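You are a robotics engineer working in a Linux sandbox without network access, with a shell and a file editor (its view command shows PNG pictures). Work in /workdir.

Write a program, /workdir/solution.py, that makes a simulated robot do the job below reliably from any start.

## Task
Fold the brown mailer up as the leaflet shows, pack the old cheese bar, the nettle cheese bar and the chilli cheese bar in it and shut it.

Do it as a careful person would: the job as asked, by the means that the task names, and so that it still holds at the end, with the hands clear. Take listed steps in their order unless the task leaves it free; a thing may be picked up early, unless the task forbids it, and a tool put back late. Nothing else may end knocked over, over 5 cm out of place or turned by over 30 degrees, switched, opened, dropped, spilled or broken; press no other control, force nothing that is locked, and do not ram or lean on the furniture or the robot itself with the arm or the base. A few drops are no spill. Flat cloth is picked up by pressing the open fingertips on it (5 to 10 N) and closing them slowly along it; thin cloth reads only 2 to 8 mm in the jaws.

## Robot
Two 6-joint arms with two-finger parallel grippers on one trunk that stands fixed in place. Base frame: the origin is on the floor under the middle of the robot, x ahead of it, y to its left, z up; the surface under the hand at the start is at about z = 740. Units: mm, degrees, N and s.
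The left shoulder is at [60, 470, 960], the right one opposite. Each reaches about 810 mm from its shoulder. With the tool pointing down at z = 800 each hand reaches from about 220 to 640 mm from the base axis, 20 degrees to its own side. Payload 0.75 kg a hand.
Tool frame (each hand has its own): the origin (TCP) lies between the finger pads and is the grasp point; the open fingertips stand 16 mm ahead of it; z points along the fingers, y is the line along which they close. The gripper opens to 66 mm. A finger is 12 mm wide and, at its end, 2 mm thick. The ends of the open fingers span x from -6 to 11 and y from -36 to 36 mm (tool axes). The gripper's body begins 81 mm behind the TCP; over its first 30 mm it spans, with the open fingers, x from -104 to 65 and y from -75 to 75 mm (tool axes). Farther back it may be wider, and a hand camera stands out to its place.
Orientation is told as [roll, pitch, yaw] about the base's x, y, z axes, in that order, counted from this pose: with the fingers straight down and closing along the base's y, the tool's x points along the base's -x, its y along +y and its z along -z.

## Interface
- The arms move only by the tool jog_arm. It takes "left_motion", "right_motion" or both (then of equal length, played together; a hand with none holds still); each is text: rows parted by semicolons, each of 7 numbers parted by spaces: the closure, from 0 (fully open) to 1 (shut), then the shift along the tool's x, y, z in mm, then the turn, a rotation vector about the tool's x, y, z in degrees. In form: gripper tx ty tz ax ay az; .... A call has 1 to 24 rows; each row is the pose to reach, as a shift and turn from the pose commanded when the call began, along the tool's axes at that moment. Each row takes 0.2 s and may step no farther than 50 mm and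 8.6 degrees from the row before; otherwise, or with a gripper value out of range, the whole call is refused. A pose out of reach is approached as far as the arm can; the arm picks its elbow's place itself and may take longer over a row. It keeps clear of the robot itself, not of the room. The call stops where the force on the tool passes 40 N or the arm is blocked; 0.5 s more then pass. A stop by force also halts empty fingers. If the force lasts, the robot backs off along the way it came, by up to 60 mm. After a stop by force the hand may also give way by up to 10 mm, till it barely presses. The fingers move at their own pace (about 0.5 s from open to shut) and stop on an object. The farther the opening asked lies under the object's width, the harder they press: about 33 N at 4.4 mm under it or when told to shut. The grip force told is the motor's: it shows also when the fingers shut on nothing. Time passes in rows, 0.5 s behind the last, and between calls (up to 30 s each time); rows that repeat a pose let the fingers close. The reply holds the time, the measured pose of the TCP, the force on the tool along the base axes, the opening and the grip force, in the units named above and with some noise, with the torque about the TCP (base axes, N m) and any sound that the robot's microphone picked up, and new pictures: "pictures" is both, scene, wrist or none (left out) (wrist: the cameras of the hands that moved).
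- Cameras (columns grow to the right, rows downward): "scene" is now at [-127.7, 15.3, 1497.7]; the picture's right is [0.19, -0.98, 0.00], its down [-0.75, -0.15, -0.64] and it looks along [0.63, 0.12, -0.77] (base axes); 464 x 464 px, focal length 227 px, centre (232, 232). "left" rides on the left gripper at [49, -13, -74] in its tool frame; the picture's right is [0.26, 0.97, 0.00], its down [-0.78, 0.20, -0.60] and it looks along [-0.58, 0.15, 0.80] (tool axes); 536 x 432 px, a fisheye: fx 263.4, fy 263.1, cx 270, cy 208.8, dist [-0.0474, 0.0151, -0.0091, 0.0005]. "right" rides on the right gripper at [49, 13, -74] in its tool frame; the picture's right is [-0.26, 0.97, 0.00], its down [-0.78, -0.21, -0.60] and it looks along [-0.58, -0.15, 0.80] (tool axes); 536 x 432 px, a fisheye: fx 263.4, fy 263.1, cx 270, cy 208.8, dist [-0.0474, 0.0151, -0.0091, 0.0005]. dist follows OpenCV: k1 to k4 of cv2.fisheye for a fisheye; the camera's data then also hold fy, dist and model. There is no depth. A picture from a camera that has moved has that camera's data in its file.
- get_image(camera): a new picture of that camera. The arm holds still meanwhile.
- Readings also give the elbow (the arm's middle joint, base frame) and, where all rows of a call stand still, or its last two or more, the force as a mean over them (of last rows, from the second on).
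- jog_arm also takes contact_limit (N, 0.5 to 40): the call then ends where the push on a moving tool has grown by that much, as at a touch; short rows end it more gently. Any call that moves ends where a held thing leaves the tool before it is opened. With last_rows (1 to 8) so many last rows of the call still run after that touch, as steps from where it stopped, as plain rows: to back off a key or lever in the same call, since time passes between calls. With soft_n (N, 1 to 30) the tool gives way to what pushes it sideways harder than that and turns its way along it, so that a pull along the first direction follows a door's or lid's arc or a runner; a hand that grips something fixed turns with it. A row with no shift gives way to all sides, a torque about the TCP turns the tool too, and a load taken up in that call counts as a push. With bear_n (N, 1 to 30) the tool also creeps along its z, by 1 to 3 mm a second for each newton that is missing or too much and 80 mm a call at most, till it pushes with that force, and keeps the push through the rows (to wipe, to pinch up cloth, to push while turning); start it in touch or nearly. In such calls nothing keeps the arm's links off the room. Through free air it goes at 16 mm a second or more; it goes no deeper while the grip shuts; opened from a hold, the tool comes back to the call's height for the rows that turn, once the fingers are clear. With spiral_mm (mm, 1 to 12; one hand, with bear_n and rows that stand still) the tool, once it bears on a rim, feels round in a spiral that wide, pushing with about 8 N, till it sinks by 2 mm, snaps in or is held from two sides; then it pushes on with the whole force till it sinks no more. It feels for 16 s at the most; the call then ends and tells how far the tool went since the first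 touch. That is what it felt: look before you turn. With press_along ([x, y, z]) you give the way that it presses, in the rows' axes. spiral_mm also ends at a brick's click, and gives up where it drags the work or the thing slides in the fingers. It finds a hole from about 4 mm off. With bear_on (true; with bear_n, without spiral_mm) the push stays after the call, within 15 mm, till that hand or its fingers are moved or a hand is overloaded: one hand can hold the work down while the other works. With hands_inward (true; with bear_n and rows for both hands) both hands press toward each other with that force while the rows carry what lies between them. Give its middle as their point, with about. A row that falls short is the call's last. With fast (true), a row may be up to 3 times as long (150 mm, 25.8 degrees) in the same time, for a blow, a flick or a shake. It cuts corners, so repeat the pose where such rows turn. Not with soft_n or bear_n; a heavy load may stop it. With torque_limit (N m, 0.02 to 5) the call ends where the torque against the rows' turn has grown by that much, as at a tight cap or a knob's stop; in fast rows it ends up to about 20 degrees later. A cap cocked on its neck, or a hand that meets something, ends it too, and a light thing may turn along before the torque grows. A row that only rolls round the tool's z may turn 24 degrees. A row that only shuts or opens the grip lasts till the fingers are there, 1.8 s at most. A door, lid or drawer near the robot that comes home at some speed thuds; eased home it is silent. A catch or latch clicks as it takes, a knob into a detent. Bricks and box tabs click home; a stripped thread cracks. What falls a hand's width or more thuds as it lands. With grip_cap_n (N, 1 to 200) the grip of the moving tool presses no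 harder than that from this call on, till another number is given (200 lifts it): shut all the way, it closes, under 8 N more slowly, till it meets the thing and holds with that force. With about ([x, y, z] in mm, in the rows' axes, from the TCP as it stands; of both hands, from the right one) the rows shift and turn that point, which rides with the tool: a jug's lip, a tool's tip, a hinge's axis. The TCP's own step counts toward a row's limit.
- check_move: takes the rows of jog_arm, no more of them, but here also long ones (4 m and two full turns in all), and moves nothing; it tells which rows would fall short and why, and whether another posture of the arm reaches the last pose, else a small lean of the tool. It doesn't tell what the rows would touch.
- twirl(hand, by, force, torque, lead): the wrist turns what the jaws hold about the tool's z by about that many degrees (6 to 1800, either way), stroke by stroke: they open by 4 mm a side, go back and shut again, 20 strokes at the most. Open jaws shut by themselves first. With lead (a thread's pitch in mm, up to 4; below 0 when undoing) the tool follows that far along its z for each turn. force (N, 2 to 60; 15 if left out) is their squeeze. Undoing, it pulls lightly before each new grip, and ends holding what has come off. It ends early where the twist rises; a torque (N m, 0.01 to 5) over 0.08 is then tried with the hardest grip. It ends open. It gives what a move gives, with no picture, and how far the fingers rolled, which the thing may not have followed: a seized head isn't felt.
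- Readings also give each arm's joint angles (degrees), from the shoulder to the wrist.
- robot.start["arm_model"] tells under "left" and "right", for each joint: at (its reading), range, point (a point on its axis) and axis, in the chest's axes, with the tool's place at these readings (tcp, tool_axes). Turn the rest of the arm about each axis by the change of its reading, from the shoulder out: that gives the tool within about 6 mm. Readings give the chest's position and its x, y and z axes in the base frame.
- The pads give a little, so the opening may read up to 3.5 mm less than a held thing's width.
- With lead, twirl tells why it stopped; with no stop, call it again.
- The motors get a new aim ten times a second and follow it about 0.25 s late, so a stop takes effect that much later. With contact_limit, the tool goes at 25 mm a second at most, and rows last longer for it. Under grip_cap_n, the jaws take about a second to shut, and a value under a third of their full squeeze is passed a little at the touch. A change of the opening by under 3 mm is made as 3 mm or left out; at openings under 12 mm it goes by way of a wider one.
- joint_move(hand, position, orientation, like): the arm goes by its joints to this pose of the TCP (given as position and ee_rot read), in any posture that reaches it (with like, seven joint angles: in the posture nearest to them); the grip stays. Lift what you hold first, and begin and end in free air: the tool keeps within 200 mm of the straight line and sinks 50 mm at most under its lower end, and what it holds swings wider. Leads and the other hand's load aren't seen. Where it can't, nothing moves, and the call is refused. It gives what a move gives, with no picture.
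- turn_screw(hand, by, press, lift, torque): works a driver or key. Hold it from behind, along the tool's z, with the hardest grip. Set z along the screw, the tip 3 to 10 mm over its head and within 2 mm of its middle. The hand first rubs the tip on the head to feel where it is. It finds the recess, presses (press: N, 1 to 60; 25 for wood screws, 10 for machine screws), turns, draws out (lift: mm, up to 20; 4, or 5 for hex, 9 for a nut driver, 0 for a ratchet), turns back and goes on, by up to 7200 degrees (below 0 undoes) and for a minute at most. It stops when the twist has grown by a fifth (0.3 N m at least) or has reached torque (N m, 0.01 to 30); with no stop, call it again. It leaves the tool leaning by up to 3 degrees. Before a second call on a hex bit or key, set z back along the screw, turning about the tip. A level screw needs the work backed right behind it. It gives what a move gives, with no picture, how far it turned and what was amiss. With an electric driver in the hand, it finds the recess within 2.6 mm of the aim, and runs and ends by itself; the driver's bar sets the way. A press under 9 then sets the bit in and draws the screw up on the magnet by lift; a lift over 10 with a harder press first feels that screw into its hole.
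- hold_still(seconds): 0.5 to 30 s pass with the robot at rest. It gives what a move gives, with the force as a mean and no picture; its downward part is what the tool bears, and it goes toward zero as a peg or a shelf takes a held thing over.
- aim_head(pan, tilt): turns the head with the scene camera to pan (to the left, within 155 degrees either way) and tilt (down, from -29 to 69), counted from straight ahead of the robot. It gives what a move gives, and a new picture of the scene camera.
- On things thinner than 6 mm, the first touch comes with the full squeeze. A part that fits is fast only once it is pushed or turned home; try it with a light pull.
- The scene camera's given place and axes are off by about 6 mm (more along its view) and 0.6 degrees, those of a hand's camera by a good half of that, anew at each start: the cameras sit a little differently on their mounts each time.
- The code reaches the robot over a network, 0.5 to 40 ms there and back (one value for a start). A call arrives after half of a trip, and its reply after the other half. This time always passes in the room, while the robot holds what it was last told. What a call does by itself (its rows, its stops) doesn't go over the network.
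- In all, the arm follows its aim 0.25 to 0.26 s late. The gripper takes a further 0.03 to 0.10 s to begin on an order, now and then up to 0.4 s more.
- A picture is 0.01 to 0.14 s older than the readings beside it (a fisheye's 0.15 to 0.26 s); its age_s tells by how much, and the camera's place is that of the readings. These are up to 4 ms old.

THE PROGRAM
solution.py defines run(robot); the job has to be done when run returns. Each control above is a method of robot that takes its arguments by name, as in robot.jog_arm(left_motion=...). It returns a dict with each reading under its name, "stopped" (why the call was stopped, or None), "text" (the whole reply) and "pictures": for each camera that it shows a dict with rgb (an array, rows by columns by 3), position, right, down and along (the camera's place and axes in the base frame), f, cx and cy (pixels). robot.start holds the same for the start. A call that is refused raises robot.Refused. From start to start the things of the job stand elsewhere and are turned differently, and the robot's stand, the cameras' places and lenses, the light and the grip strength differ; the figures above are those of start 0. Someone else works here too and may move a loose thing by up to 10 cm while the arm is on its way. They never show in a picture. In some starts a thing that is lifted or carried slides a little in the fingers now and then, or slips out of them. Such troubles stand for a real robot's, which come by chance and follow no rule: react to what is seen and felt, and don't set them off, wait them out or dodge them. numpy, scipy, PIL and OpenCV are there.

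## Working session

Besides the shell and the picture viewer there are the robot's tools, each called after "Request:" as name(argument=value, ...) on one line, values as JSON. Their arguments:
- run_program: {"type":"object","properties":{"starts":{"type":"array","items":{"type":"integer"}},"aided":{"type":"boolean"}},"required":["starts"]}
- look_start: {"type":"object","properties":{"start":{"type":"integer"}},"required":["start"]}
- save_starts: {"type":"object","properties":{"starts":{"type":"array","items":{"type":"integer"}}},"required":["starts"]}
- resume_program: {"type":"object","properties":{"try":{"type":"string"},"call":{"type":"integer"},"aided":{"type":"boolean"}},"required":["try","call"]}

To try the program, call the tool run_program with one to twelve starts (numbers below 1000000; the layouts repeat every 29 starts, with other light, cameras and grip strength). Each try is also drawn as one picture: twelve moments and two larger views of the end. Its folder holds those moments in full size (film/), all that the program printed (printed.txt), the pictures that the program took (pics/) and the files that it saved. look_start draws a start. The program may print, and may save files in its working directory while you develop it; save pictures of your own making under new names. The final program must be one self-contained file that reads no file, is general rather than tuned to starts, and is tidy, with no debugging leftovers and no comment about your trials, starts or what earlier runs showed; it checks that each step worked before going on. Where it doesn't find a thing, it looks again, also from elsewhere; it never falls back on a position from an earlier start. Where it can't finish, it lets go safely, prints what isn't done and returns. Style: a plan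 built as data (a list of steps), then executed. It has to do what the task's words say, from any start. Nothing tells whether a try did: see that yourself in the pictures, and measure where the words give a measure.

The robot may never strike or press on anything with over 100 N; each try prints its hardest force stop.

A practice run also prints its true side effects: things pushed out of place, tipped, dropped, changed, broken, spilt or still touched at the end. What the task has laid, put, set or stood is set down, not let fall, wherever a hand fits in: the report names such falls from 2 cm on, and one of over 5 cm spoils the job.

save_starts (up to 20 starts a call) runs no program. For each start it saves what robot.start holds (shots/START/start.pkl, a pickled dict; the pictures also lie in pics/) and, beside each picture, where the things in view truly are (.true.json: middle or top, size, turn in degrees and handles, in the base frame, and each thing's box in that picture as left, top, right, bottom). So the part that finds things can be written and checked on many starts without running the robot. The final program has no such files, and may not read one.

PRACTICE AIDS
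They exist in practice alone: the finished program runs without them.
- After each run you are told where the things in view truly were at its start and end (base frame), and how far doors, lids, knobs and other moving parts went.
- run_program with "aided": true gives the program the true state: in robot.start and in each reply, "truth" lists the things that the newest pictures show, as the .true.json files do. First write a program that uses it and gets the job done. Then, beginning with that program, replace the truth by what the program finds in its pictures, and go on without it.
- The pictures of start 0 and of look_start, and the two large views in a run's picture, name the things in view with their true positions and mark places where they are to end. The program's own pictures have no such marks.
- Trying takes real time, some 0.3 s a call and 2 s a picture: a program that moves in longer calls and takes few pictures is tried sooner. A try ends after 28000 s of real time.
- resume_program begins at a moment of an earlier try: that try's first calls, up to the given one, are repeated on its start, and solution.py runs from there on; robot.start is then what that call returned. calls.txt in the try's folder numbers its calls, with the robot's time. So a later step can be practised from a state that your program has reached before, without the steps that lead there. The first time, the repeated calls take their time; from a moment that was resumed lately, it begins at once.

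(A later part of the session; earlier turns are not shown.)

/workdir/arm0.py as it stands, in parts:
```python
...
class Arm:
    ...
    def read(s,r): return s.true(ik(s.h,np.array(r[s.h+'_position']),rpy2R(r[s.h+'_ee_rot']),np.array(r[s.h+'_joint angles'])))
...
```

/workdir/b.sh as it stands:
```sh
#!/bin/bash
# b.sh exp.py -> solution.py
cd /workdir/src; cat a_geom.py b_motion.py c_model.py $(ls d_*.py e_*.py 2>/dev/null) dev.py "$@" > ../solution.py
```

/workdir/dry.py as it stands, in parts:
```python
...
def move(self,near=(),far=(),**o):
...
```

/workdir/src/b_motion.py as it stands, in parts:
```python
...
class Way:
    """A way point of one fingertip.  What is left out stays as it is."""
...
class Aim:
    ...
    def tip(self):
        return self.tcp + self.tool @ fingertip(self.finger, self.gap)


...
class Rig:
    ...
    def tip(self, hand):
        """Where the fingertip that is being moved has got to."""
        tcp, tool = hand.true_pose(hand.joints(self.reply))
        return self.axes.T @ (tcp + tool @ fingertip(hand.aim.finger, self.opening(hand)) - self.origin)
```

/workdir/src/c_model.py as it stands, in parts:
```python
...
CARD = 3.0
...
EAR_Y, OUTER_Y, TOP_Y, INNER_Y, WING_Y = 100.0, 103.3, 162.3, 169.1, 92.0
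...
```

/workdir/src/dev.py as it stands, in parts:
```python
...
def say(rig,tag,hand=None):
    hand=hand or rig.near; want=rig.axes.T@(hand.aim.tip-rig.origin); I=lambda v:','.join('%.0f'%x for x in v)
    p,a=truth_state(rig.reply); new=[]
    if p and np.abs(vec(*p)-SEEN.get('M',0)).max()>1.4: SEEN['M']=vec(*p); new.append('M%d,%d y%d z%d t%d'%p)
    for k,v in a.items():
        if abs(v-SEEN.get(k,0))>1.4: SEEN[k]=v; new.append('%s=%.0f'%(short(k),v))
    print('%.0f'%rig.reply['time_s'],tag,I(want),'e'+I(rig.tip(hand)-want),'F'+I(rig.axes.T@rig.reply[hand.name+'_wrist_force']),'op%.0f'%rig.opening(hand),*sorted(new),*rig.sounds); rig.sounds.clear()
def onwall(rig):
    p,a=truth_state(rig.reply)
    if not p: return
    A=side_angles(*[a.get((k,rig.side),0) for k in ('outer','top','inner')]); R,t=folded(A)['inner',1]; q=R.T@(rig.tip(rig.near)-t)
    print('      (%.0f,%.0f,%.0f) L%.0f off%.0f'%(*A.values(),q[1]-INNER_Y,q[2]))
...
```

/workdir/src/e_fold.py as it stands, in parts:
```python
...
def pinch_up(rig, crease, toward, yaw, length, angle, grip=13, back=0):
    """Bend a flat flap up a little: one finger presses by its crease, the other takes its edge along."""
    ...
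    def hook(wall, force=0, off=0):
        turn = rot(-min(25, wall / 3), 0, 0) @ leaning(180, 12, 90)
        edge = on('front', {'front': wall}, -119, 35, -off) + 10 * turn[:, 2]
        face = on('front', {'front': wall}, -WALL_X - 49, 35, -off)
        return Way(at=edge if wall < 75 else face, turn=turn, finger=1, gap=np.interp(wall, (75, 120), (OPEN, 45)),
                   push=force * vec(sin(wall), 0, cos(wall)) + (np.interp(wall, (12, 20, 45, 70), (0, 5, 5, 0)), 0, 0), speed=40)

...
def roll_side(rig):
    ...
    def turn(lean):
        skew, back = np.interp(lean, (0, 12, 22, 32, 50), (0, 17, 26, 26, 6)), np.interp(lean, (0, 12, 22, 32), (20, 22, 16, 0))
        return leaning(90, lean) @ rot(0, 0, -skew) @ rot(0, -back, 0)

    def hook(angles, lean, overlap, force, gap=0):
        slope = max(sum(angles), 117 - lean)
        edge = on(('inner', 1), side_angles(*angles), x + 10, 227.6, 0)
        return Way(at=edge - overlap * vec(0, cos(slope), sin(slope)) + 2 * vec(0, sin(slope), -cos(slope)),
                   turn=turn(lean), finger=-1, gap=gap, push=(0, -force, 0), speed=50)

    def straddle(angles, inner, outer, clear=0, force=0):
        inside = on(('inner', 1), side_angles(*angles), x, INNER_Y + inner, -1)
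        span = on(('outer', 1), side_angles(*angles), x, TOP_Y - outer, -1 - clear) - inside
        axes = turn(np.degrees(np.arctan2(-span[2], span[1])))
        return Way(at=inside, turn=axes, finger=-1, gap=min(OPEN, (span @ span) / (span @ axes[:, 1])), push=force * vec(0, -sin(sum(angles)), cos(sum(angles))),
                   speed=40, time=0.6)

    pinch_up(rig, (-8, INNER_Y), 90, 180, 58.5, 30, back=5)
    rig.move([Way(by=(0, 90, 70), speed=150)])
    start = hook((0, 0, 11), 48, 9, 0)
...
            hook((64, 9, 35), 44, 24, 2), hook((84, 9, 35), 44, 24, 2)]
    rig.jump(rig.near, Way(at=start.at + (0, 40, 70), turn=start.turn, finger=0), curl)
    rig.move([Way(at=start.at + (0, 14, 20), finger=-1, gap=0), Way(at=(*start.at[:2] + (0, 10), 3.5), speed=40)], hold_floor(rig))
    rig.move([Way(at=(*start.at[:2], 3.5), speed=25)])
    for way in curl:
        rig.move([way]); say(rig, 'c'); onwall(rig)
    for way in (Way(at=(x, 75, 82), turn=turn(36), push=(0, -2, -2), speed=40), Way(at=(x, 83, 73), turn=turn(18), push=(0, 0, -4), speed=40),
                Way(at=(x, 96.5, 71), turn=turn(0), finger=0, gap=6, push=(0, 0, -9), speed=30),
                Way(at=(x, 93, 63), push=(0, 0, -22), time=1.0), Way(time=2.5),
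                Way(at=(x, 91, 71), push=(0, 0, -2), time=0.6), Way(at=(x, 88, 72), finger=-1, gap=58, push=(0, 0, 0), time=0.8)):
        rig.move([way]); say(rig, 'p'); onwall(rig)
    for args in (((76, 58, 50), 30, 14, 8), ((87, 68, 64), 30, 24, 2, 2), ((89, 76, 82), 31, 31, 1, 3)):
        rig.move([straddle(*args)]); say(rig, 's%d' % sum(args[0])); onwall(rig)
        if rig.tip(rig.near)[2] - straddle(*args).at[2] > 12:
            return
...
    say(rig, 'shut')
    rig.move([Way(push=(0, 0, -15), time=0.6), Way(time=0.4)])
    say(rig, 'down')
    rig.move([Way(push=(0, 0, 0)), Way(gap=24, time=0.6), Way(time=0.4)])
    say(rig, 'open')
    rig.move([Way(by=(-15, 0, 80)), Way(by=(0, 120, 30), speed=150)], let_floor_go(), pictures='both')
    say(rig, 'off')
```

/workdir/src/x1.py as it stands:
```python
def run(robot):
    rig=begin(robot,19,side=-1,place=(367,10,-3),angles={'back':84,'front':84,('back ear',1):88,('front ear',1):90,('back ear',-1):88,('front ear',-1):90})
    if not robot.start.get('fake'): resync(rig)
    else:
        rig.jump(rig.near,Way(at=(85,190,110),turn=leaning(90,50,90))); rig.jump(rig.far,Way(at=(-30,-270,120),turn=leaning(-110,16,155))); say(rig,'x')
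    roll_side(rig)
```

```bash
cd /workdir; python3 - <<'E'
s=open('src/e_fold.py').read()
a=s.index("    def straddle("); b=s.index("    pinch_up(rig, (-8")
s=s[:a]+'''    def straddle(lean, gap, height, press, clear=-1, squeeze=0):
        axes = turn(lean)
        edge = 5 * abs(axes[1, 0])
        return Way(at=(x, OUTER_Y + CARD / 2 + clear + edge - gap * axes[1, 1], height), turn=axes, finger=-1, gap=gap,
                   grip=gap - squeeze, push=(0, -1, -press), speed=40, time=0.6)

'''+s[b:]
a=s.index("    for way in (Way(at=(x, 75, 82)"); b=s.index("    rig.move([Way(at=(x, 99.9, 28)")
s=s[:a]+'''    for args in ((52, 48, 80, 3, 2), (52, 29, 72, 6), (52, 20, 67, 12, -1, 1), (52, 20, 58, 20, -1, 2.5), (52, 20, 58, 20, -1, 2.5),
                 (30, 22, 47, 4, 0), (16, 19, 35, 2, 0)):
        rig.move([straddle(*args)]); say(rig, 's'); onwall(rig)
        if rig.tip(rig.near)[2] - straddle(*args).at[2] > 14:
            return
'''+s[b:]
s=s.replace("hook((64, 9, 35), 44, 24, 2), hook((84, 9, 35), 44, 24, 2)]","hook((64, 9, 35), 48, 23, 1, 25), hook((84, 9, 35), 54, 23, 1, 55)]")
open('src/e_fold.py','w').write(s)
E
./b.sh x1.py; python3 dry.py | cut -c1-200 | tail -14
```

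```text
   c          t=38 #78  | r reach327 q4[72,78] q5[29,31] q6[-15,-7]
   c          t=39 #80  | r reach329 q4[81,90] q5[31,33] q6[-32,-19]
   c          t=40 #82  | r reach336 q4[94,104] q5[34,37] q6[-47,-36]
   s          t=41 #84  | r reach342 q4[104,106] q5[34,37] q6[-47,-47]
   s          t=43 #86  | r reach341 q4[106,106] q5[34,35] q6[-47,-47]
   s          t=44 #88  | r reach340 q4[106,106] q5[35,35] q6[-48,-47]
   s          t=45 #90  | r reach340 q4[107,108] q5[35,35] q6[-50,-49]
   s          t=46 #92  | r reach340 q4[108,108] q5[35,35] q6[-50,-50]
   s          t=47 #95  | r reach375 q4[46,104] q5[18,29] q6[-41,37]
   s          t=49 #97  | r reach406 q4[-27,24] q5[17,28] q6[60,109]
   shut       t=51 #101  | r reach434 q4[-29,-26] q5[32,40] q6[87,103]
   down       t=52 #104  | r reach434 q4[-29,-29] q5[40,40] q6[87,87]
   open       t=54 #108  | r reach434 q4[-29,-29] q5[40,40] q6[87,87]
   off        t=57 #115  | r reach438 q4[-28,-24] q5[42,51] q6[76,86] l reach459 q4[8,17] q5[34,42] q6[-150,-143]
```

```bash
cd /workdir && ls && wc -l src/*.py && cat src/x1.py && cat src/e_fold.py
```

```text
arm0.py
b.sh
build.sh
caldata.py
clr.py
dry.py
e1.py
kin.py
mont.py
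pics
runs
shots
showlog.py
solution.py
src
start0
t1.py
t_cal.py
t_cal2.py
t_cal3.py
t_fing.py
t_k.py
t_k2.py
t_k3.py
t_lay.py
t_outline.py
t_tips.py
t_track.py
tmp
vfit.py
vis.py
  129 src/a_geom.py
  241 src/b_motion.py
   65 src/c_model.py
   52 src/dev.py
  210 src/e_fold.py
    6 src/x1.py
   21 src/x2.py
  724 total
def run(robot):
    rig=begin(robot,19,side=-1,place=(367,10,-3),angles={'back':84,'front':84,('back ear',1):88,('front ear',1):90,('back ear',-1):88,('front ear',-1):90})
    if not robot.start.get('fake'): resync(rig)
    else:
        rig.jump(rig.near,Way(at=(85,190,110),turn=leaning(90,50,90))); rig.jump(rig.far,Way(at=(-30,-270,120),turn=leaning(-110,16,155))); say(rig,'x')
    roll_side(rig)
# ---------------------------------------------------------------- folding

def ready(rig, hand, turn, then=(), x=-30):
    """Turn a hand the way it is needed, out on its own side where there is room for that."""
    rig.jump(hand, Way(at=(x, 270 if hand is rig.near else -270, 120), turn=turn, finger=0), then)


def hold_floor(rig, x=-8, y=-38, turn=leaning(-110, 16, 180), gap=0, force=24):
    """Bring the far hand over the floor panel, and return the way points that press on it."""
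    spot = vec(x, y, CARD)
    ready(rig, rig.far, rot(0, 0, -25) @ turn)
    return [Way(at=spot + (-12, -30, 90), turn=turn, gap=gap, speed=150), Way(at=spot + (0, 0, 9), speed=120), Way(at=spot, speed=25),
            Way(push=(0, 0, -force))]


def let_floor_go():
    return [Way(push=(0, 0, 0)), Way(by=(0, -4, 15)), Way(by=(-12, -26, 75), speed=150),
            Way(at=(-30, -270, 120), turn=leaning(-110, 16, 155), speed=150)]


def pinch_up(rig, crease, toward, yaw, length, angle, grip=13, back=0):
    """Bend a flat flap up a little: one finger presses by its crease, the other takes its edge along."""
    spot = vec(*crease, CARD) - 3.5 * vec(cos(toward), sin(toward), 0)
    finger = -1 if cos(yaw + 90 - toward) > 0 else 1
    level, tipped = (leaning(toward, lean) @ DOWN @ leaning(180, back, yaw) for lean in (2, -angle))
    ready(rig, rig.near, level, [Way(at=spot, turn=tipped, finger=finger)])
    rig.move([Way(at=spot + (0, 0, 75), finger=finger, gap=OPEN, speed=150)])
    for _ in range(3):
        rig.move([Way(at=spot + (0, 0, 25), turn=level, speed=120), Way(at=spot + (0, 0, 6)), Way(at=spot, speed=20),
                  Way(push=(0, 0, -11 - grip), time=0.4)])
        rig.move([Way(gap=length + 1, grip=length - 9), Way()], grip_cap_n=grip)
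        say(rig, 'pinch')
        rig.move([Way(turn=tipped, time=angle / 9)])
        held = rig.opening(rig.near) > length - 7
        if held:
            rig.wait(4)
        say(rig, 'lifted')
        rig.move([Way(gap=OPEN, push=(0, 0, -6), time=0.4), Way(push=(0, 0, 0), time=0.4), Way(by=(0, 0, 25))], grip_cap_n=200)
        if held:
            return
    raise Trouble('a flap would not come up')


def ear_grip(wall, ear, slant):
    """Tool axes with the pads flat on the left back ear and the fingers slanting toward its lower edge."""
    turn = folded({'back': wall, ('back ear', 1): ear})['back ear', 1][0]
    return turn @ aimed(vec(-sin(slant), -cos(slant), 0), vec(-cos(slant), sin(slant), 0))


def on_ear(wall, ear, z=CARD / 2):
    return on(('back ear', 1), {'back': wall, ('back ear', 1): ear}, 87, 126, z)


def slide(rig, start, goal):
    """Drag the flat blank over the table with a fingertip on each back ear."""
    ways = {}
    for hand, sign in ((rig.near, 1), (rig.far, -1)):
        spot, turn = vec(85, sign * 120, CARD), leaning(sign * 115, 25, sign * 30)
        (origin, axes), (new_origin, new_axes) = rig.frame(start), rig.frame(goal)
        shift = axes.T @ (new_origin + new_axes @ spot - origin) - spot
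        push = 8 * shift / max(np.linalg.norm(shift), 10) + (0, 0, -13)
        rig.jump(hand, Way(at=spot + (0, sign * 20, 70), turn=turn, finger=0))
        ways[sign] = [Way(at=spot + (0, 0, 8), gap=0, time=0.8), Way(at=spot, time=0.4), Way(push=(0, 0, -13), time=0.4),
                      Way(push=push), Way(at=spot, turn=turn, place=goal, time=0.6 + np.abs(goal - start).max() / 50),
                      Way(time=0.4), Way(push=(0, 0, 0), time=0.6), Way(by=(0, sign * 30, 70), gap=OPEN, time=0.6)]
    rig.move(ways[1], ways[-1])
    say(rig, 'slid')


def raise_back(rig, goal):
    slant = 40

    def roll(wall, ear, press, **more):
        return Way(at=on_ear(wall, ear), turn=ear_grip(wall, ear, slant), finger=0, push=(0, 0, -press), **more)

    pinch_up(rig, (87, EAR_Y), 90, 0, 55, 34, grip=8)
    rig.move([Way(by=(0, 60, 80), speed=150)])
    scoop = [Way(at=(94, 114, 4), speed=50), Way(at=on_ear(0, 48, -0.5), turn=ear_grip(0, 48, slant))]
    up = [roll(25, 36, 0), roll(50, 12, 2), roll(72, -12, 3), roll(76, -5, 2)]
    rig.jump(rig.near, Way(at=(96, 175, 60), turn=ear_grip(0, 40, 0), finger=1), scoop + up + [roll(147, -21, 0, place=goal)])
    rig.move([Way(at=(96, 168, 12)), Way(at=(96, 162, 4), speed=40)], hold_floor(rig, -20, 0, leaning(-90, 30, 90), 36))
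    rig.move(scoop + [Way(gap=CARD, grip=0, time=1.2), Way(time=0.2)])
    say(rig, 'clamped')
    rig.move(up)
    say(rig, 'up')
    drag = unit(rig.axes.T @ vec(*goal[:2] - rig.origin[:2], 0)) * 9 + (0, 0, -11)
    rig.move([Way(time=0.6), roll(76, -5, 2, place=goal, time=2.4), Way(time=0.6)],
             [Way(push=drag, time=0.6), Way(at=(-20, 0, CARD), turn=leaning(-90, 30, 90), place=goal, time=2.4),
              Way(push=(0, 0, -10), time=0.6)])
    rig.use(goal, rig.side)
    say(rig, 'moved')
    rig.move(far=let_floor_go())
    say(rig, 'free')
    rig.move([roll(100, -5, 0), roll(120, -7, 2), roll(135, -13, 4), roll(147, -21, 6)])
    rig.wait(9)
    say(rig, 'dwell')
    rig.move([roll(130, -10, 0), roll(110, 0, 0), roll(93, 5, 0)])
    say(rig, 'back')
    rig.move([Way(gap=30, time=1.0), Way(by=-60 * ear_grip(90, 0, slant)[:, 2]), Way(by=(0, 40, 50))], pictures='both')
    say(rig, 'off')


def raise_front(rig):
    def hook(wall, force=0, off=0):
        turn = rot(-min(25, wall / 3), 0, 0) @ leaning(180, 12, 90)
        edge = on('front', {'front': wall}, -119, 35, -off) + 10 * turn[:, 2]
        face = on('front', {'front': wall}, -WALL_X - 49, 35, -off)
        return Way(at=edge if wall < 75 else face, turn=turn, finger=1, gap=np.interp(wall, (75, 120), (OPEN, 45)),
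                   push=force * vec(sin(wall), 0, cos(wall)) + (np.interp(wall, (12, 20, 45, 70), (0, 5, 5, 0)), 0, 0), speed=40)

    pinch_up(rig, (-WALL_X, 35), 180, 90, 60, 27)
    start = hook(12)
    rig.move([Way(at=start.at + (-12, 0, 25), turn=start.turn, finger=1)])
    rig.move([Way(at=(start.at[0] - 9, 35, 2.5), speed=40)], hold_floor(rig, 28, -36, leaning(-149, 22, 180), 0))
    say(rig, 'held', rig.far)
    rig.move([Way(at=(start.at[0], 35, 2.5), speed=25)] + [hook(wall, wall / 24) for wall in (20, 30, 45, 60)])
    say(rig, 'w60')
    rig.move([hook(wall, wall / 24) for wall in (74, 90, 105, 120, 135, 146)])
    say(rig, 'over')
    rig.wait(9)
    say(rig, 'dwell')
    rig.move([hook(wall, (wall - 85) / 12) for wall in (130, 115, 100, 85)] + [hook(85, 0, 10)])
    say(rig, 'back')
    rig.move([Way(by=(-10, 20, 60)), Way(by=(0, 120, 30), speed=150)], let_floor_go(), pictures='both')
    say(rig, 'off')


EAR_POKES = {'back': ((98, 114), (48, 51), (91, 120), (26, 26), (43, 43)),
             'front': ((86, 70), (33, 31), (76, 76), (28, 28), (39, 39))}


def fold_ear(rig, wall, wall_angle, over=152):
    sign = 1 if wall == 'back' else -1

    def poke(ear, force=0):
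        toward, lean, yaw, out, along = (np.interp(ear, (30, 150), pair) for pair in EAR_POKES[wall])
        angles = {wall: wall_angle, (wall + ear_, 1): ear}
        spot = on((wall + ear_, 1), angles, sign * (WALL_X + out), EAR_Y + along, -3)
        return Way(at=spot, turn=leaning(toward, lean, yaw), finger=0, gap=0, speed=60,
                   push=force * folded(angles)[wall + ear_, 1][0][:, 2])

    ear_ = ' ear'
    start = poke(-22)
    sweep = [poke(ear, ear / 70) for ear in np.linspace(0, over, 9)]
    ready(rig, rig.near, start.turn, sweep, x=start.at[0])
    rig.move([Way(at=start.at + (0, 40, 30), gap=0, speed=150), start] + sweep)
    say(rig, 'over')
    rig.wait(8)
    rig.move([poke(ear) for ear in (130, 110, 90, 72)] + [Way(by=(0, 80, 75), speed=120)])
    say(rig, 'off')


def stand_walls(rig):
    """Push the front and back walls upright from outside, since folding the ears leaves them leaning."""
    rig.move([Way(at=(-92, 135, 75), turn=leaning(85, 46, 90), finger=0, gap=0, speed=150), Way(at=(-92, 78, 47), speed=120),
              Way(at=(-70, 78, 47), speed=50), Way(time=0.6), Way(at=(-82, 78, 47), speed=20), Way(at=(-90, 140, 85), speed=150)])
    say(rig, 'front')
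    rig.move([Way(at=(-20, 190, 100), speed=150), Way(at=(115, 170, 90), turn=leaning(85, 50, 90), speed=150),
              Way(at=(115, 114, 80), speed=120), Way(at=(57, 114, 84), speed=50), Way(time=0.6)])
    say(rig, 'back')
    rig.move([Way(at=(85, 114, 82), speed=25), Way(at=(85, 190, 110), speed=150)])
    say(rig, 'off')


def side_angles(outer, top, inner):
    return {('outer', 1): outer, ('top', 1): top, ('inner', 1): inner}


def roll_side(rig):
    x = -27

    def turn(lean):
        skew, back = np.interp(lean, (0, 12, 22, 32, 50), (0, 17, 26, 26, 6)), np.interp(lean, (0, 12, 22, 32), (20, 22, 16, 0))
        return leaning(90, lean) @ rot(0, 0, -skew) @ rot(0, -back, 0)

    def hook(angles, lean, overlap, force, gap=0):
        slope = max(sum(angles), 117 - lean)
        edge = on(('inner', 1), side_angles(*angles), x + 10, 227.6, 0)
        return Way(at=edge - overlap * vec(0, cos(slope), sin(slope)) + 2 * vec(0, sin(slope), -cos(slope)),
                   turn=turn(lean), finger=-1, gap=gap, push=(0, -force, 0), speed=50)

    def straddle(lean, gap, height, press, clear=-1, squeeze=0):
        axes = turn(lean)
        edge = 5 * abs(axes[1, 0])
        return Way(at=(x, OUTER_Y + CARD / 2 + clear + edge - gap * axes[1, 1], height), turn=axes, finger=-1, gap=gap,
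                   grip=gap - squeeze, push=(0, -1, -press), speed=40, time=0.6)

    pinch_up(rig, (-8, INNER_Y), 90, 180, 58.5, 30, back=5)
    rig.move([Way(by=(0, 90, 70), speed=150)])
    start = hook((0, 0, 11), 48, 9, 0)
    curl = [hook((5, 3, 20), 46, 10, 3), hook((10, 10, 36), 40, 12, 3), hook((16, 16, 48), 36, 14, 2), hook((42, 10, 38), 42, 21, 2),
            hook((64, 9, 35), 48, 23, 1, 25), hook((84, 9, 35), 54, 23, 1, 55)]
    rig.jump(rig.near, Way(at=start.at + (0, 40, 70), turn=start.turn, finger=0), curl)
    rig.move([Way(at=start.at + (0, 14, 20), finger=-1, gap=0), Way(at=(*start.at[:2] + (0, 10), 3.5), speed=40)], hold_floor(rig))
    rig.move([Way(at=(*start.at[:2], 3.5), speed=25)])
    for way in curl:
        rig.move([way]); say(rig, 'c'); onwall(rig)
    for args in ((52, 48, 80, 3, 2), (52, 29, 72, 6), (52, 20, 67, 12, -1, 1), (52, 20, 58, 20, -1, 2.5), (52, 20, 58, 20, -1, 2.5),
                 (30, 22, 47, 4, 0), (16, 19, 35, 2, 0)):
        rig.move([straddle(*args)]); say(rig, 's'); onwall(rig)
        if rig.tip(rig.near)[2] - straddle(*args).at[2] > 14:
            return
    rig.move([Way(at=(x, 99.9, 28), turn=turn(0), finger=0, gap=18, speed=30), Way(gap=9, grip=0, time=0.6), Way()])
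    say(rig, 'shut')
    rig.move([Way(push=(0, 0, -15), time=0.6), Way(time=0.4)])
    say(rig, 'down')
    rig.move([Way(push=(0, 0, 0)), Way(gap=24, time=0.6), Way(time=0.4)])
    say(rig, 'open')
    rig.move([Way(by=(-15, 0, 80)), Way(by=(0, 120, 30), speed=150)], let_floor_go(), pictures='both')
    say(rig, 'off')
```

```bash
cd /workdir && cat src/a_geom.py src/b_motion.py
```

```text
"""Fold a flat mailer blank into a box, pack three cheese bars in it and shut it.

Units are mm, degrees, N and s.  The mailer's frame has its origin on the table under the middle of
the floor panel, X toward the lid and Y to the left.  Steps are written for the left hand ("near")
working on the left side with the right hand ("far") helping, and are mirrored for the other side.
"""
import re
from dataclasses import dataclass, field

import cv2
import numpy as np
from scipy.ndimage import map_coordinates
from scipy.optimize import least_squares
from scipy.spatial.transform import Rotation


class Trouble(Exception):
    """A step did not go as it should."""


# ---------------------------------------------------------------- geometry

def vec(*values):
    return np.array(values, float)


def unit(v):
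    return np.asarray(v, float) / np.linalg.norm(v)


def cos(angle):
    return np.cos(np.radians(angle))


def sin(angle):
    return np.sin(np.radians(angle))


def wrap(angle, period=360):
    return (angle + period / 2) % period - period / 2


def rot(x, y, z):
    """The matrix of a rotation vector."""
    return cv2.Rodrigues(np.radians(vec(x, y, z)))[0]


def rotvec(matrix):
    return Rotation.from_matrix(matrix).as_rotvec(degrees=True)


def halfway(a, b):
    """The pose midway between two poses."""
    return (a[0] + b[0]) / 2, a[1] @ rot(*rotvec(a[1].T @ b[1]) / 2)


def aimed(z, x):
    """Tool axes with the fingers along z and the tool's x as near to x as it can be."""
    z = unit(z)
    x = unit(x - z * np.dot(x, z))
    return np.column_stack([x, np.cross(z, x), z])


DOWN = np.diag([-1.0, 1.0, -1.0])


def leaning(toward, by, yaw=0):
    """Tool axes: pointing down and yawed, then with the wrist leant toward an azimuth."""
    return rot(-by * sin(toward), by * cos(toward), 0) @ rot(0, 0, yaw) @ DOWN


# ---------------------------------------------------------------- arm kinematics

SHOULDER = {1: vec(60, 470, 960), -1: vec(60, -470, 960)}
UPPER_ARM, FOREARM, HAND, ELBOW_BEND = 305.85, 300.0, 199.7, 11.227
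JOINT_LOW = vec(-175, -104, -1, 2, -175, -105, -175)
JOINT_HIGH = vec(175, 70, 1, 178, 175, 126, 175)
JOINT_STIFFNESS = vec(70, 255, np.inf, 235, 85, 88, 12)     # N m per radian
JOINT_PLAY = vec(0.14, 0.63, 0, 0.45, 0.3, 0.3, 0.2)        # how far friction holds a joint back


def chain(side, q):
    """The TCP, the tool's axes, and each joint's axis and a point on it."""
    turret = rot(0, 0, -side * q[0])
    elbow = SHOULDER[side] + UPPER_ARM * (turret @ rot(0, q[1] + ELBOW_BEND, 0))[:, 2]
    forearm = turret @ rot(0, q[1] + q[3], 0)
    wrist = elbow + FOREARM * forearm[:, 2]
    rolled = forearm @ rot(0, 0, -side * q[4])
    tool = rolled @ rot(0, q[5], 0) @ rot(0, 0, -side * q[6])
    axes = np.array([-side * turret[:, 2], turret[:, 1], np.zeros(3), turret[:, 1],
                     -side * forearm[:, 2], rolled[:, 1], -side * tool[:, 2]])
    points = np.array([SHOULDER[side]] * 3 + [elbow] + [wrist] * 3)
    return wrist + HAND * tool[:, 2], tool, axes, points


def postures(side, tcp, tool):
    """Both sets of joint angles for a pose (wrist bent either way); none if it is out of reach."""
    span = tcp - HAND * tool[:, 2] - SHOULDER[side]
    length = np.linalg.norm(span)
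    if length > UPPER_ARM + FOREARM - 0.5:
        return []
    turret = np.degrees(np.arctan2(span[1], span[0]))
    elbow = np.degrees(np.arccos((length ** 2 - UPPER_ARM ** 2 - FOREARM ** 2) / (2 * UPPER_ARM * FOREARM)))
    lift = np.degrees(np.arctan2(np.hypot(*span[:2]), span[2])
                      - np.arccos((UPPER_ARM ** 2 + length ** 2 - FOREARM ** 2) / (2 * UPPER_ARM * length)))
    forearm = rot(0, 0, turret) @ rot(0, lift + elbow, 0)
    a, b, c = Rotation.from_matrix(forearm.T @ tool).as_euler('ZYZ', degrees=True)
    arm = [-side * turret, lift - ELBOW_BEND, 0, elbow + ELBOW_BEND]
    return [vec(*arm, -side * a, b, -side * c), vec(*arm, wrap(180 - side * a), -b, wrap(180 - side * c))]


def nearest(options, q):
    return min(options, key=lambda option: np.abs(wrap(option - q)).sum())


def room(q):
    """How far the joints stay from their limits."""
    return np.delete(np.minimum(q - JOINT_LOW, JOINT_HIGH - q), 2).min()


def deflection(side, q, tip, push):
    """How far the joints give under the arm's weight and while the fingertip pushes with a force."""
    tcp, tool, axes, points = chain(side, q)
    drop = np.cross(axes, tcp - points)[:, 2] / 1000
    weight = vec(0, 0.15, 0, 0.35, 0, 0, 0) - vec(0, 1.9, 0, 0, 3.5, 1.3, 0) * drop
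    torque = np.cross(axes, tcp + tool @ tip - points) @ push / 1000
    return weight - np.degrees(torque / JOINT_STIFFNESS)


# ---------------------------------------------------------------- moving the hands

TABLE = 740.0
OPEN = 66.0
ROW_TIME = 0.2
ASIDE = (12, -22, 0, 135)   # shoulder and elbow angles at which the wrist has room to turn over


def fingertip(finger, gap):
    """The end of the finger on the tool's +y or -y side (0: between them), in tool axes."""
    return vec(4.5, finger * gap / 2, 16)


@dataclass
class Way:
    """A way point of one fingertip.  What is left out stays as it is."""
    at: object = None       # where the fingertip goes
    by: object = None       # or how far it shifts
    turn: object = None     # the tool's axes
    finger: object = None   # which fingertip is meant
    gap: object = None      # the opening of the fingers
    grip: object = None     # the opening asked for, where a held thing keeps them from it
    push: object = None     # the force that the fingertip is to exert
    place: object = None    # the frame's place, where the mailer is being slid along
    speed: float = 80.0
    time: float = ROW_TIME


@dataclass
class Aim:
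    """What a hand is trying to do, in base axes."""
    tcp: np.ndarray
    tool: np.ndarray
    finger: int = 0
    gap: float = OPEN
    grip: float = OPEN
    push: np.ndarray = field(default_factory=lambda: np.zeros(3))

    @property
    def tip(self):
        return self.tcp + self.tool @ fingertip(self.finger, self.gap)


class Hand:
    """One arm, with what is known of its errors."""

    def __init__(self, name, reply):
        self.name = name
        self.side = 1 if name == 'left' else -1
        self.errors = np.zeros(17)
        self.settle(reply)

    def true_pose(self, q, errors=None):
        """Where the tool really is at these joint readings."""
        e = self.errors if errors is None else errors
        tcp, tool = chain(self.side, q + np.insert(e[6:12], 2, 0))[:2]
        base, shoulder = rot(*e[3:6]), SHOULDER[self.side]
        return shoulder + e[:3] + base @ (tcp + tool @ e[12:15] - shoulder), base @ tool @ rot(*e[15:17], 0)

    def readings_for(self, tcp, tool):
        """The joint readings at which the tool really has this pose."""
        e = self.errors
        base, shoulder = rot(*e[3:6]), SHOULDER[self.side]
        tool = base.T @ tool @ rot(*e[15:17], 0).T
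        tcp = shoulder + base.T @ (tcp - e[:3] - shoulder) - tool @ e[12:15]
        return [wrap(q - np.insert(e[6:12], 2, 0)) for q in postures(self.side, tcp, tool)]

    def joints(self, reply):
        """The joint readings of a reply, made exact with the finer reading of the pose."""
        rough = vec(*reply[self.name + '_joint angles'])
        tool = Rotation.from_euler('xyz', reply[self.name + '_ee_rot'], degrees=True).as_matrix() @ DOWN
        exact = nearest(postures(self.side, vec(*reply[self.name + '_position']), tool) or [rough], rough)
        return exact if np.abs(exact - rough).max() < 1 else rough

    def settle(self, reply):
        """Take the measured pose as the commanded one, as the robot does after a stop."""
        self.q = self.joints(reply)
        self.slack = np.zeros(7)
        self.command = chain(self.side, self.q)[:2]
        gap = float(np.clip(reply[self.name + '_opening'], 0, OPEN))
        self.aim = Aim(*self.true_pose(self.q), gap=gap, grip=gap)

    def follow(self, aim):
        """The pose to command next so that the soft arm ends up where it is aimed."""
        options = self.readings_for(aim.tcp, aim.tool)
        if not options:
            raise Trouble(f'the {self.name} hand cannot reach')
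        q = nearest(options, self.q)
        if room(q) < 0 or np.abs(q - self.q).max() > 120:
            raise Trouble(f'the {self.name} arm would meet a joint limit')
        self.slack = np.clip(self.slack + (q - self.q) / 0.1, -1, 1)
        self.q, self.aim = q, aim
        give = deflection(self.side, q, fingertip(aim.finger, aim.gap), aim.push)
        return chain(self.side, q - give + JOINT_PLAY * self.slack)[:2]

    def spell(self, rows):
        """The text of a motion through these openings and poses, the last of which is then the commanded one."""
        tcp, tool = self.command
        self.command = rows[-1][1:]
        numbers = [(1 - grip / OPEN, *tool.T @ (p - tcp), *rotvec(tool.T @ r)) for grip, p, r in rows]
        return ';'.join(' '.join(f'{x:.3f}' for x in row) for row in numbers)


class Rig:
    """Both hands, moved in a frame on the table that may be mirrored."""

    def __init__(self, robot):
        self.robot = robot
        self.reply = robot.start
        self.hands = {1: Hand('left', self.reply), -1: Hand('right', self.reply)}
        self.sounds = []
        self.use((0, 0, 0), 1)

    def use(self, place, side):
        """Work in the frame at (x, y, yaw), with the hand of that side as the near one."""
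        self.side = side
        self.mirror = np.diag([1.0, side, 1.0])
        self.origin, self.axes = self.frame(place)
        self.near, self.far = self.hands[side], self.hands[-side]

    def frame(self, place):
        return vec(place[0], place[1], TABLE), rot(0, 0, place[2]) @ self.mirror

    def target(self, aim, way):
        """The aim that a way point sets, coming from the given one."""
        origin, axes = (self.origin, self.axes) if way.place is None else self.frame(way.place)
        finger = aim.finger if way.finger is None else way.finger * self.side
        tool = aim.tool if way.turn is None else axes @ way.turn @ self.mirror
        gap = aim.gap if way.gap is None else way.gap
        grip = way.grip if way.grip is not None else aim.grip if way.gap is None else gap
        push = aim.push if way.push is None else axes @ way.push
        tip = aim.tcp + aim.tool @ fingertip(finger, aim.gap) if way.at is None else origin + axes @ way.at
        if way.by is not None:
            tip = tip + axes @ way.by
        return Aim(tip - tool @ fingertip(finger, gap), tool, finger, gap, grip, push)

    def path(self, aim, ways):
        """The aims, one a row, that lead through the way points."""
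        aims = []
        for way in ways:
            end = self.target(aim, way)
            start = aim.tcp + aim.tool @ fingertip(end.finger, aim.gap)
            turn = rotvec(aim.tool.T @ end.tool)
            time = max(way.time, np.linalg.norm(turn) / 33,
                       np.linalg.norm(end.tip - start) / way.speed + np.linalg.norm(end.push - aim.push) / 60)
            for t in np.linspace(0, 1, int(np.ceil(time / ROW_TIME - 1e-6)) + 1)[1:]:
                tool = aim.tool @ rot(*turn * t)
                gap = aim.gap + t * (end.gap - aim.gap)
                tcp = start + t * (end.tip - start) - tool @ fingertip(end.finger, gap)
                aims.append(Aim(tcp, tool, end.finger, gap, aim.grip + t * (end.grip - aim.grip),
                                aim.push + t * (end.push - aim.push)))
            aim = end
        return aims

    def hear(self, reply):
        self.reply = reply
        if reply.get('sound'):
            self.sounds.append(str(reply['sound']))
        return reply

    def move(self, near=(), far=(), carrying=False, **options):
        """Take the hands through their way points at the same time."""
        paths = {hand: self.path(hand.aim, ways) for hand, ways in ((self.near, near), (self.far, far)) if ways}
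        count = max(map(len, paths.values()))
        rows = {hand: [(aim.grip, *hand.follow(aim)) for aim in aims + aims[-1:] * (count - len(aims))]
                for hand, aims in paths.items()}
        first = 0
        while first < count:
            motions = {hand.name + '_motion': hand.spell(rows[hand][first:first + 24]) for hand in rows}
            stop = self.hear(self.robot.jog_arm(**motions, **options))['stopped']
            if not stop:
                first += 24
            elif 'left the tool' in stop and not carrying:      # a flap has slid along the fingers
                first += int(re.search(r'row (\d+)', stop)[1])
                for hand in rows:
                    hand.command = chain(hand.side, hand.joints(self.reply))[:2]
                    rows[hand][first:first] = [(rows[hand][first - 1][0], *halfway(hand.command, rows[hand][first - 1][1:])),
                                               rows[hand][first - 1]]
                count += 2
            else:
                for hand in rows:
                    hand.settle(self.reply)
                raise Trouble(stop)

    def jump(self, hand, way, then=()):
        """Go through free air by the joints, in the posture that best suits the way points to come."""
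        aim = self.target(hand.aim, way)
        aim.gap, aim.grip, aim.push = hand.aim.gap, hand.aim.grip, np.zeros(3)
        q = self.posture(hand, [aim] + self.path(aim, then))
        if q is None:
            raise Trouble(f'the {hand.name} hand cannot reach')
        if q[5] * hand.q[5] < 0 and np.abs(q - hand.q).max() > 20:
            self.swing(hand, vec(*ASIDE, (q[4] + hand.q[4]) / 2, np.sign(q[5]) * 8, (q[6] + hand.q[6]) / 2))
        self.swing(hand, q)
        hand.aim = aim

    def swing(self, hand, q, splits=3):
        """Go straight to these joint readings, in shorter legs if the robot asks for that."""
        goal = q - deflection(hand.side, q, np.zeros(3), np.zeros(3))
        tcp, tool = chain(hand.side, goal)[:2]
        angles = Rotation.from_matrix(tool @ DOWN).as_euler('xyz', degrees=True)
        try:
            self.hear(self.robot.joint_move(hand=hand.name, position=tcp.tolist(), orientation=angles.tolist(),
                                            like=goal.tolist()))
        except self.robot.Refused as refusal:
            if not splits:
                raise Trouble(f'the {hand.name} arm found no way: {refusal}')
            self.swing(hand, (hand.q + q) / 2, splits - 1)
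            return self.swing(hand, q, splits - 1)
        if self.reply['stopped']:
            hand.settle(self.reply)
            raise Trouble(self.reply['stopped'])
        hand.q, hand.command, hand.slack = q, (tcp, tool), np.zeros(7)
        hand.aim = Aim(*hand.true_pose(q), gap=hand.aim.gap, grip=hand.aim.grip)

    @staticmethod
    def posture(hand, aims):
        """Joint readings for the first aim from which all of them can be followed, or None."""
        options = [hand.readings_for(aim.tcp, aim.tool) for aim in aims]
        if not all(options):
            return None
        for start in options[0]:
            track = [start]
            for choice in options[1:]:
                track.append(track[-1] + wrap(nearest(choice, track[-1]) - track[-1]))
            if min(map(room, track)) > 3:
                return start
        return None

    def wait(self, seconds):
        self.hear(self.robot.hold_still(seconds=seconds))

    def opening(self, hand):
        return self.reply[hand.name + '_opening']

    def tip(self, hand):
        """Where the fingertip that is being moved has got to."""
        tcp, tool = hand.true_pose(hand.joints(self.reply))
        return self.axes.T @ (tcp + tool @ fingertip(hand.aim.finger, self.opening(hand)) - self.origin)
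```

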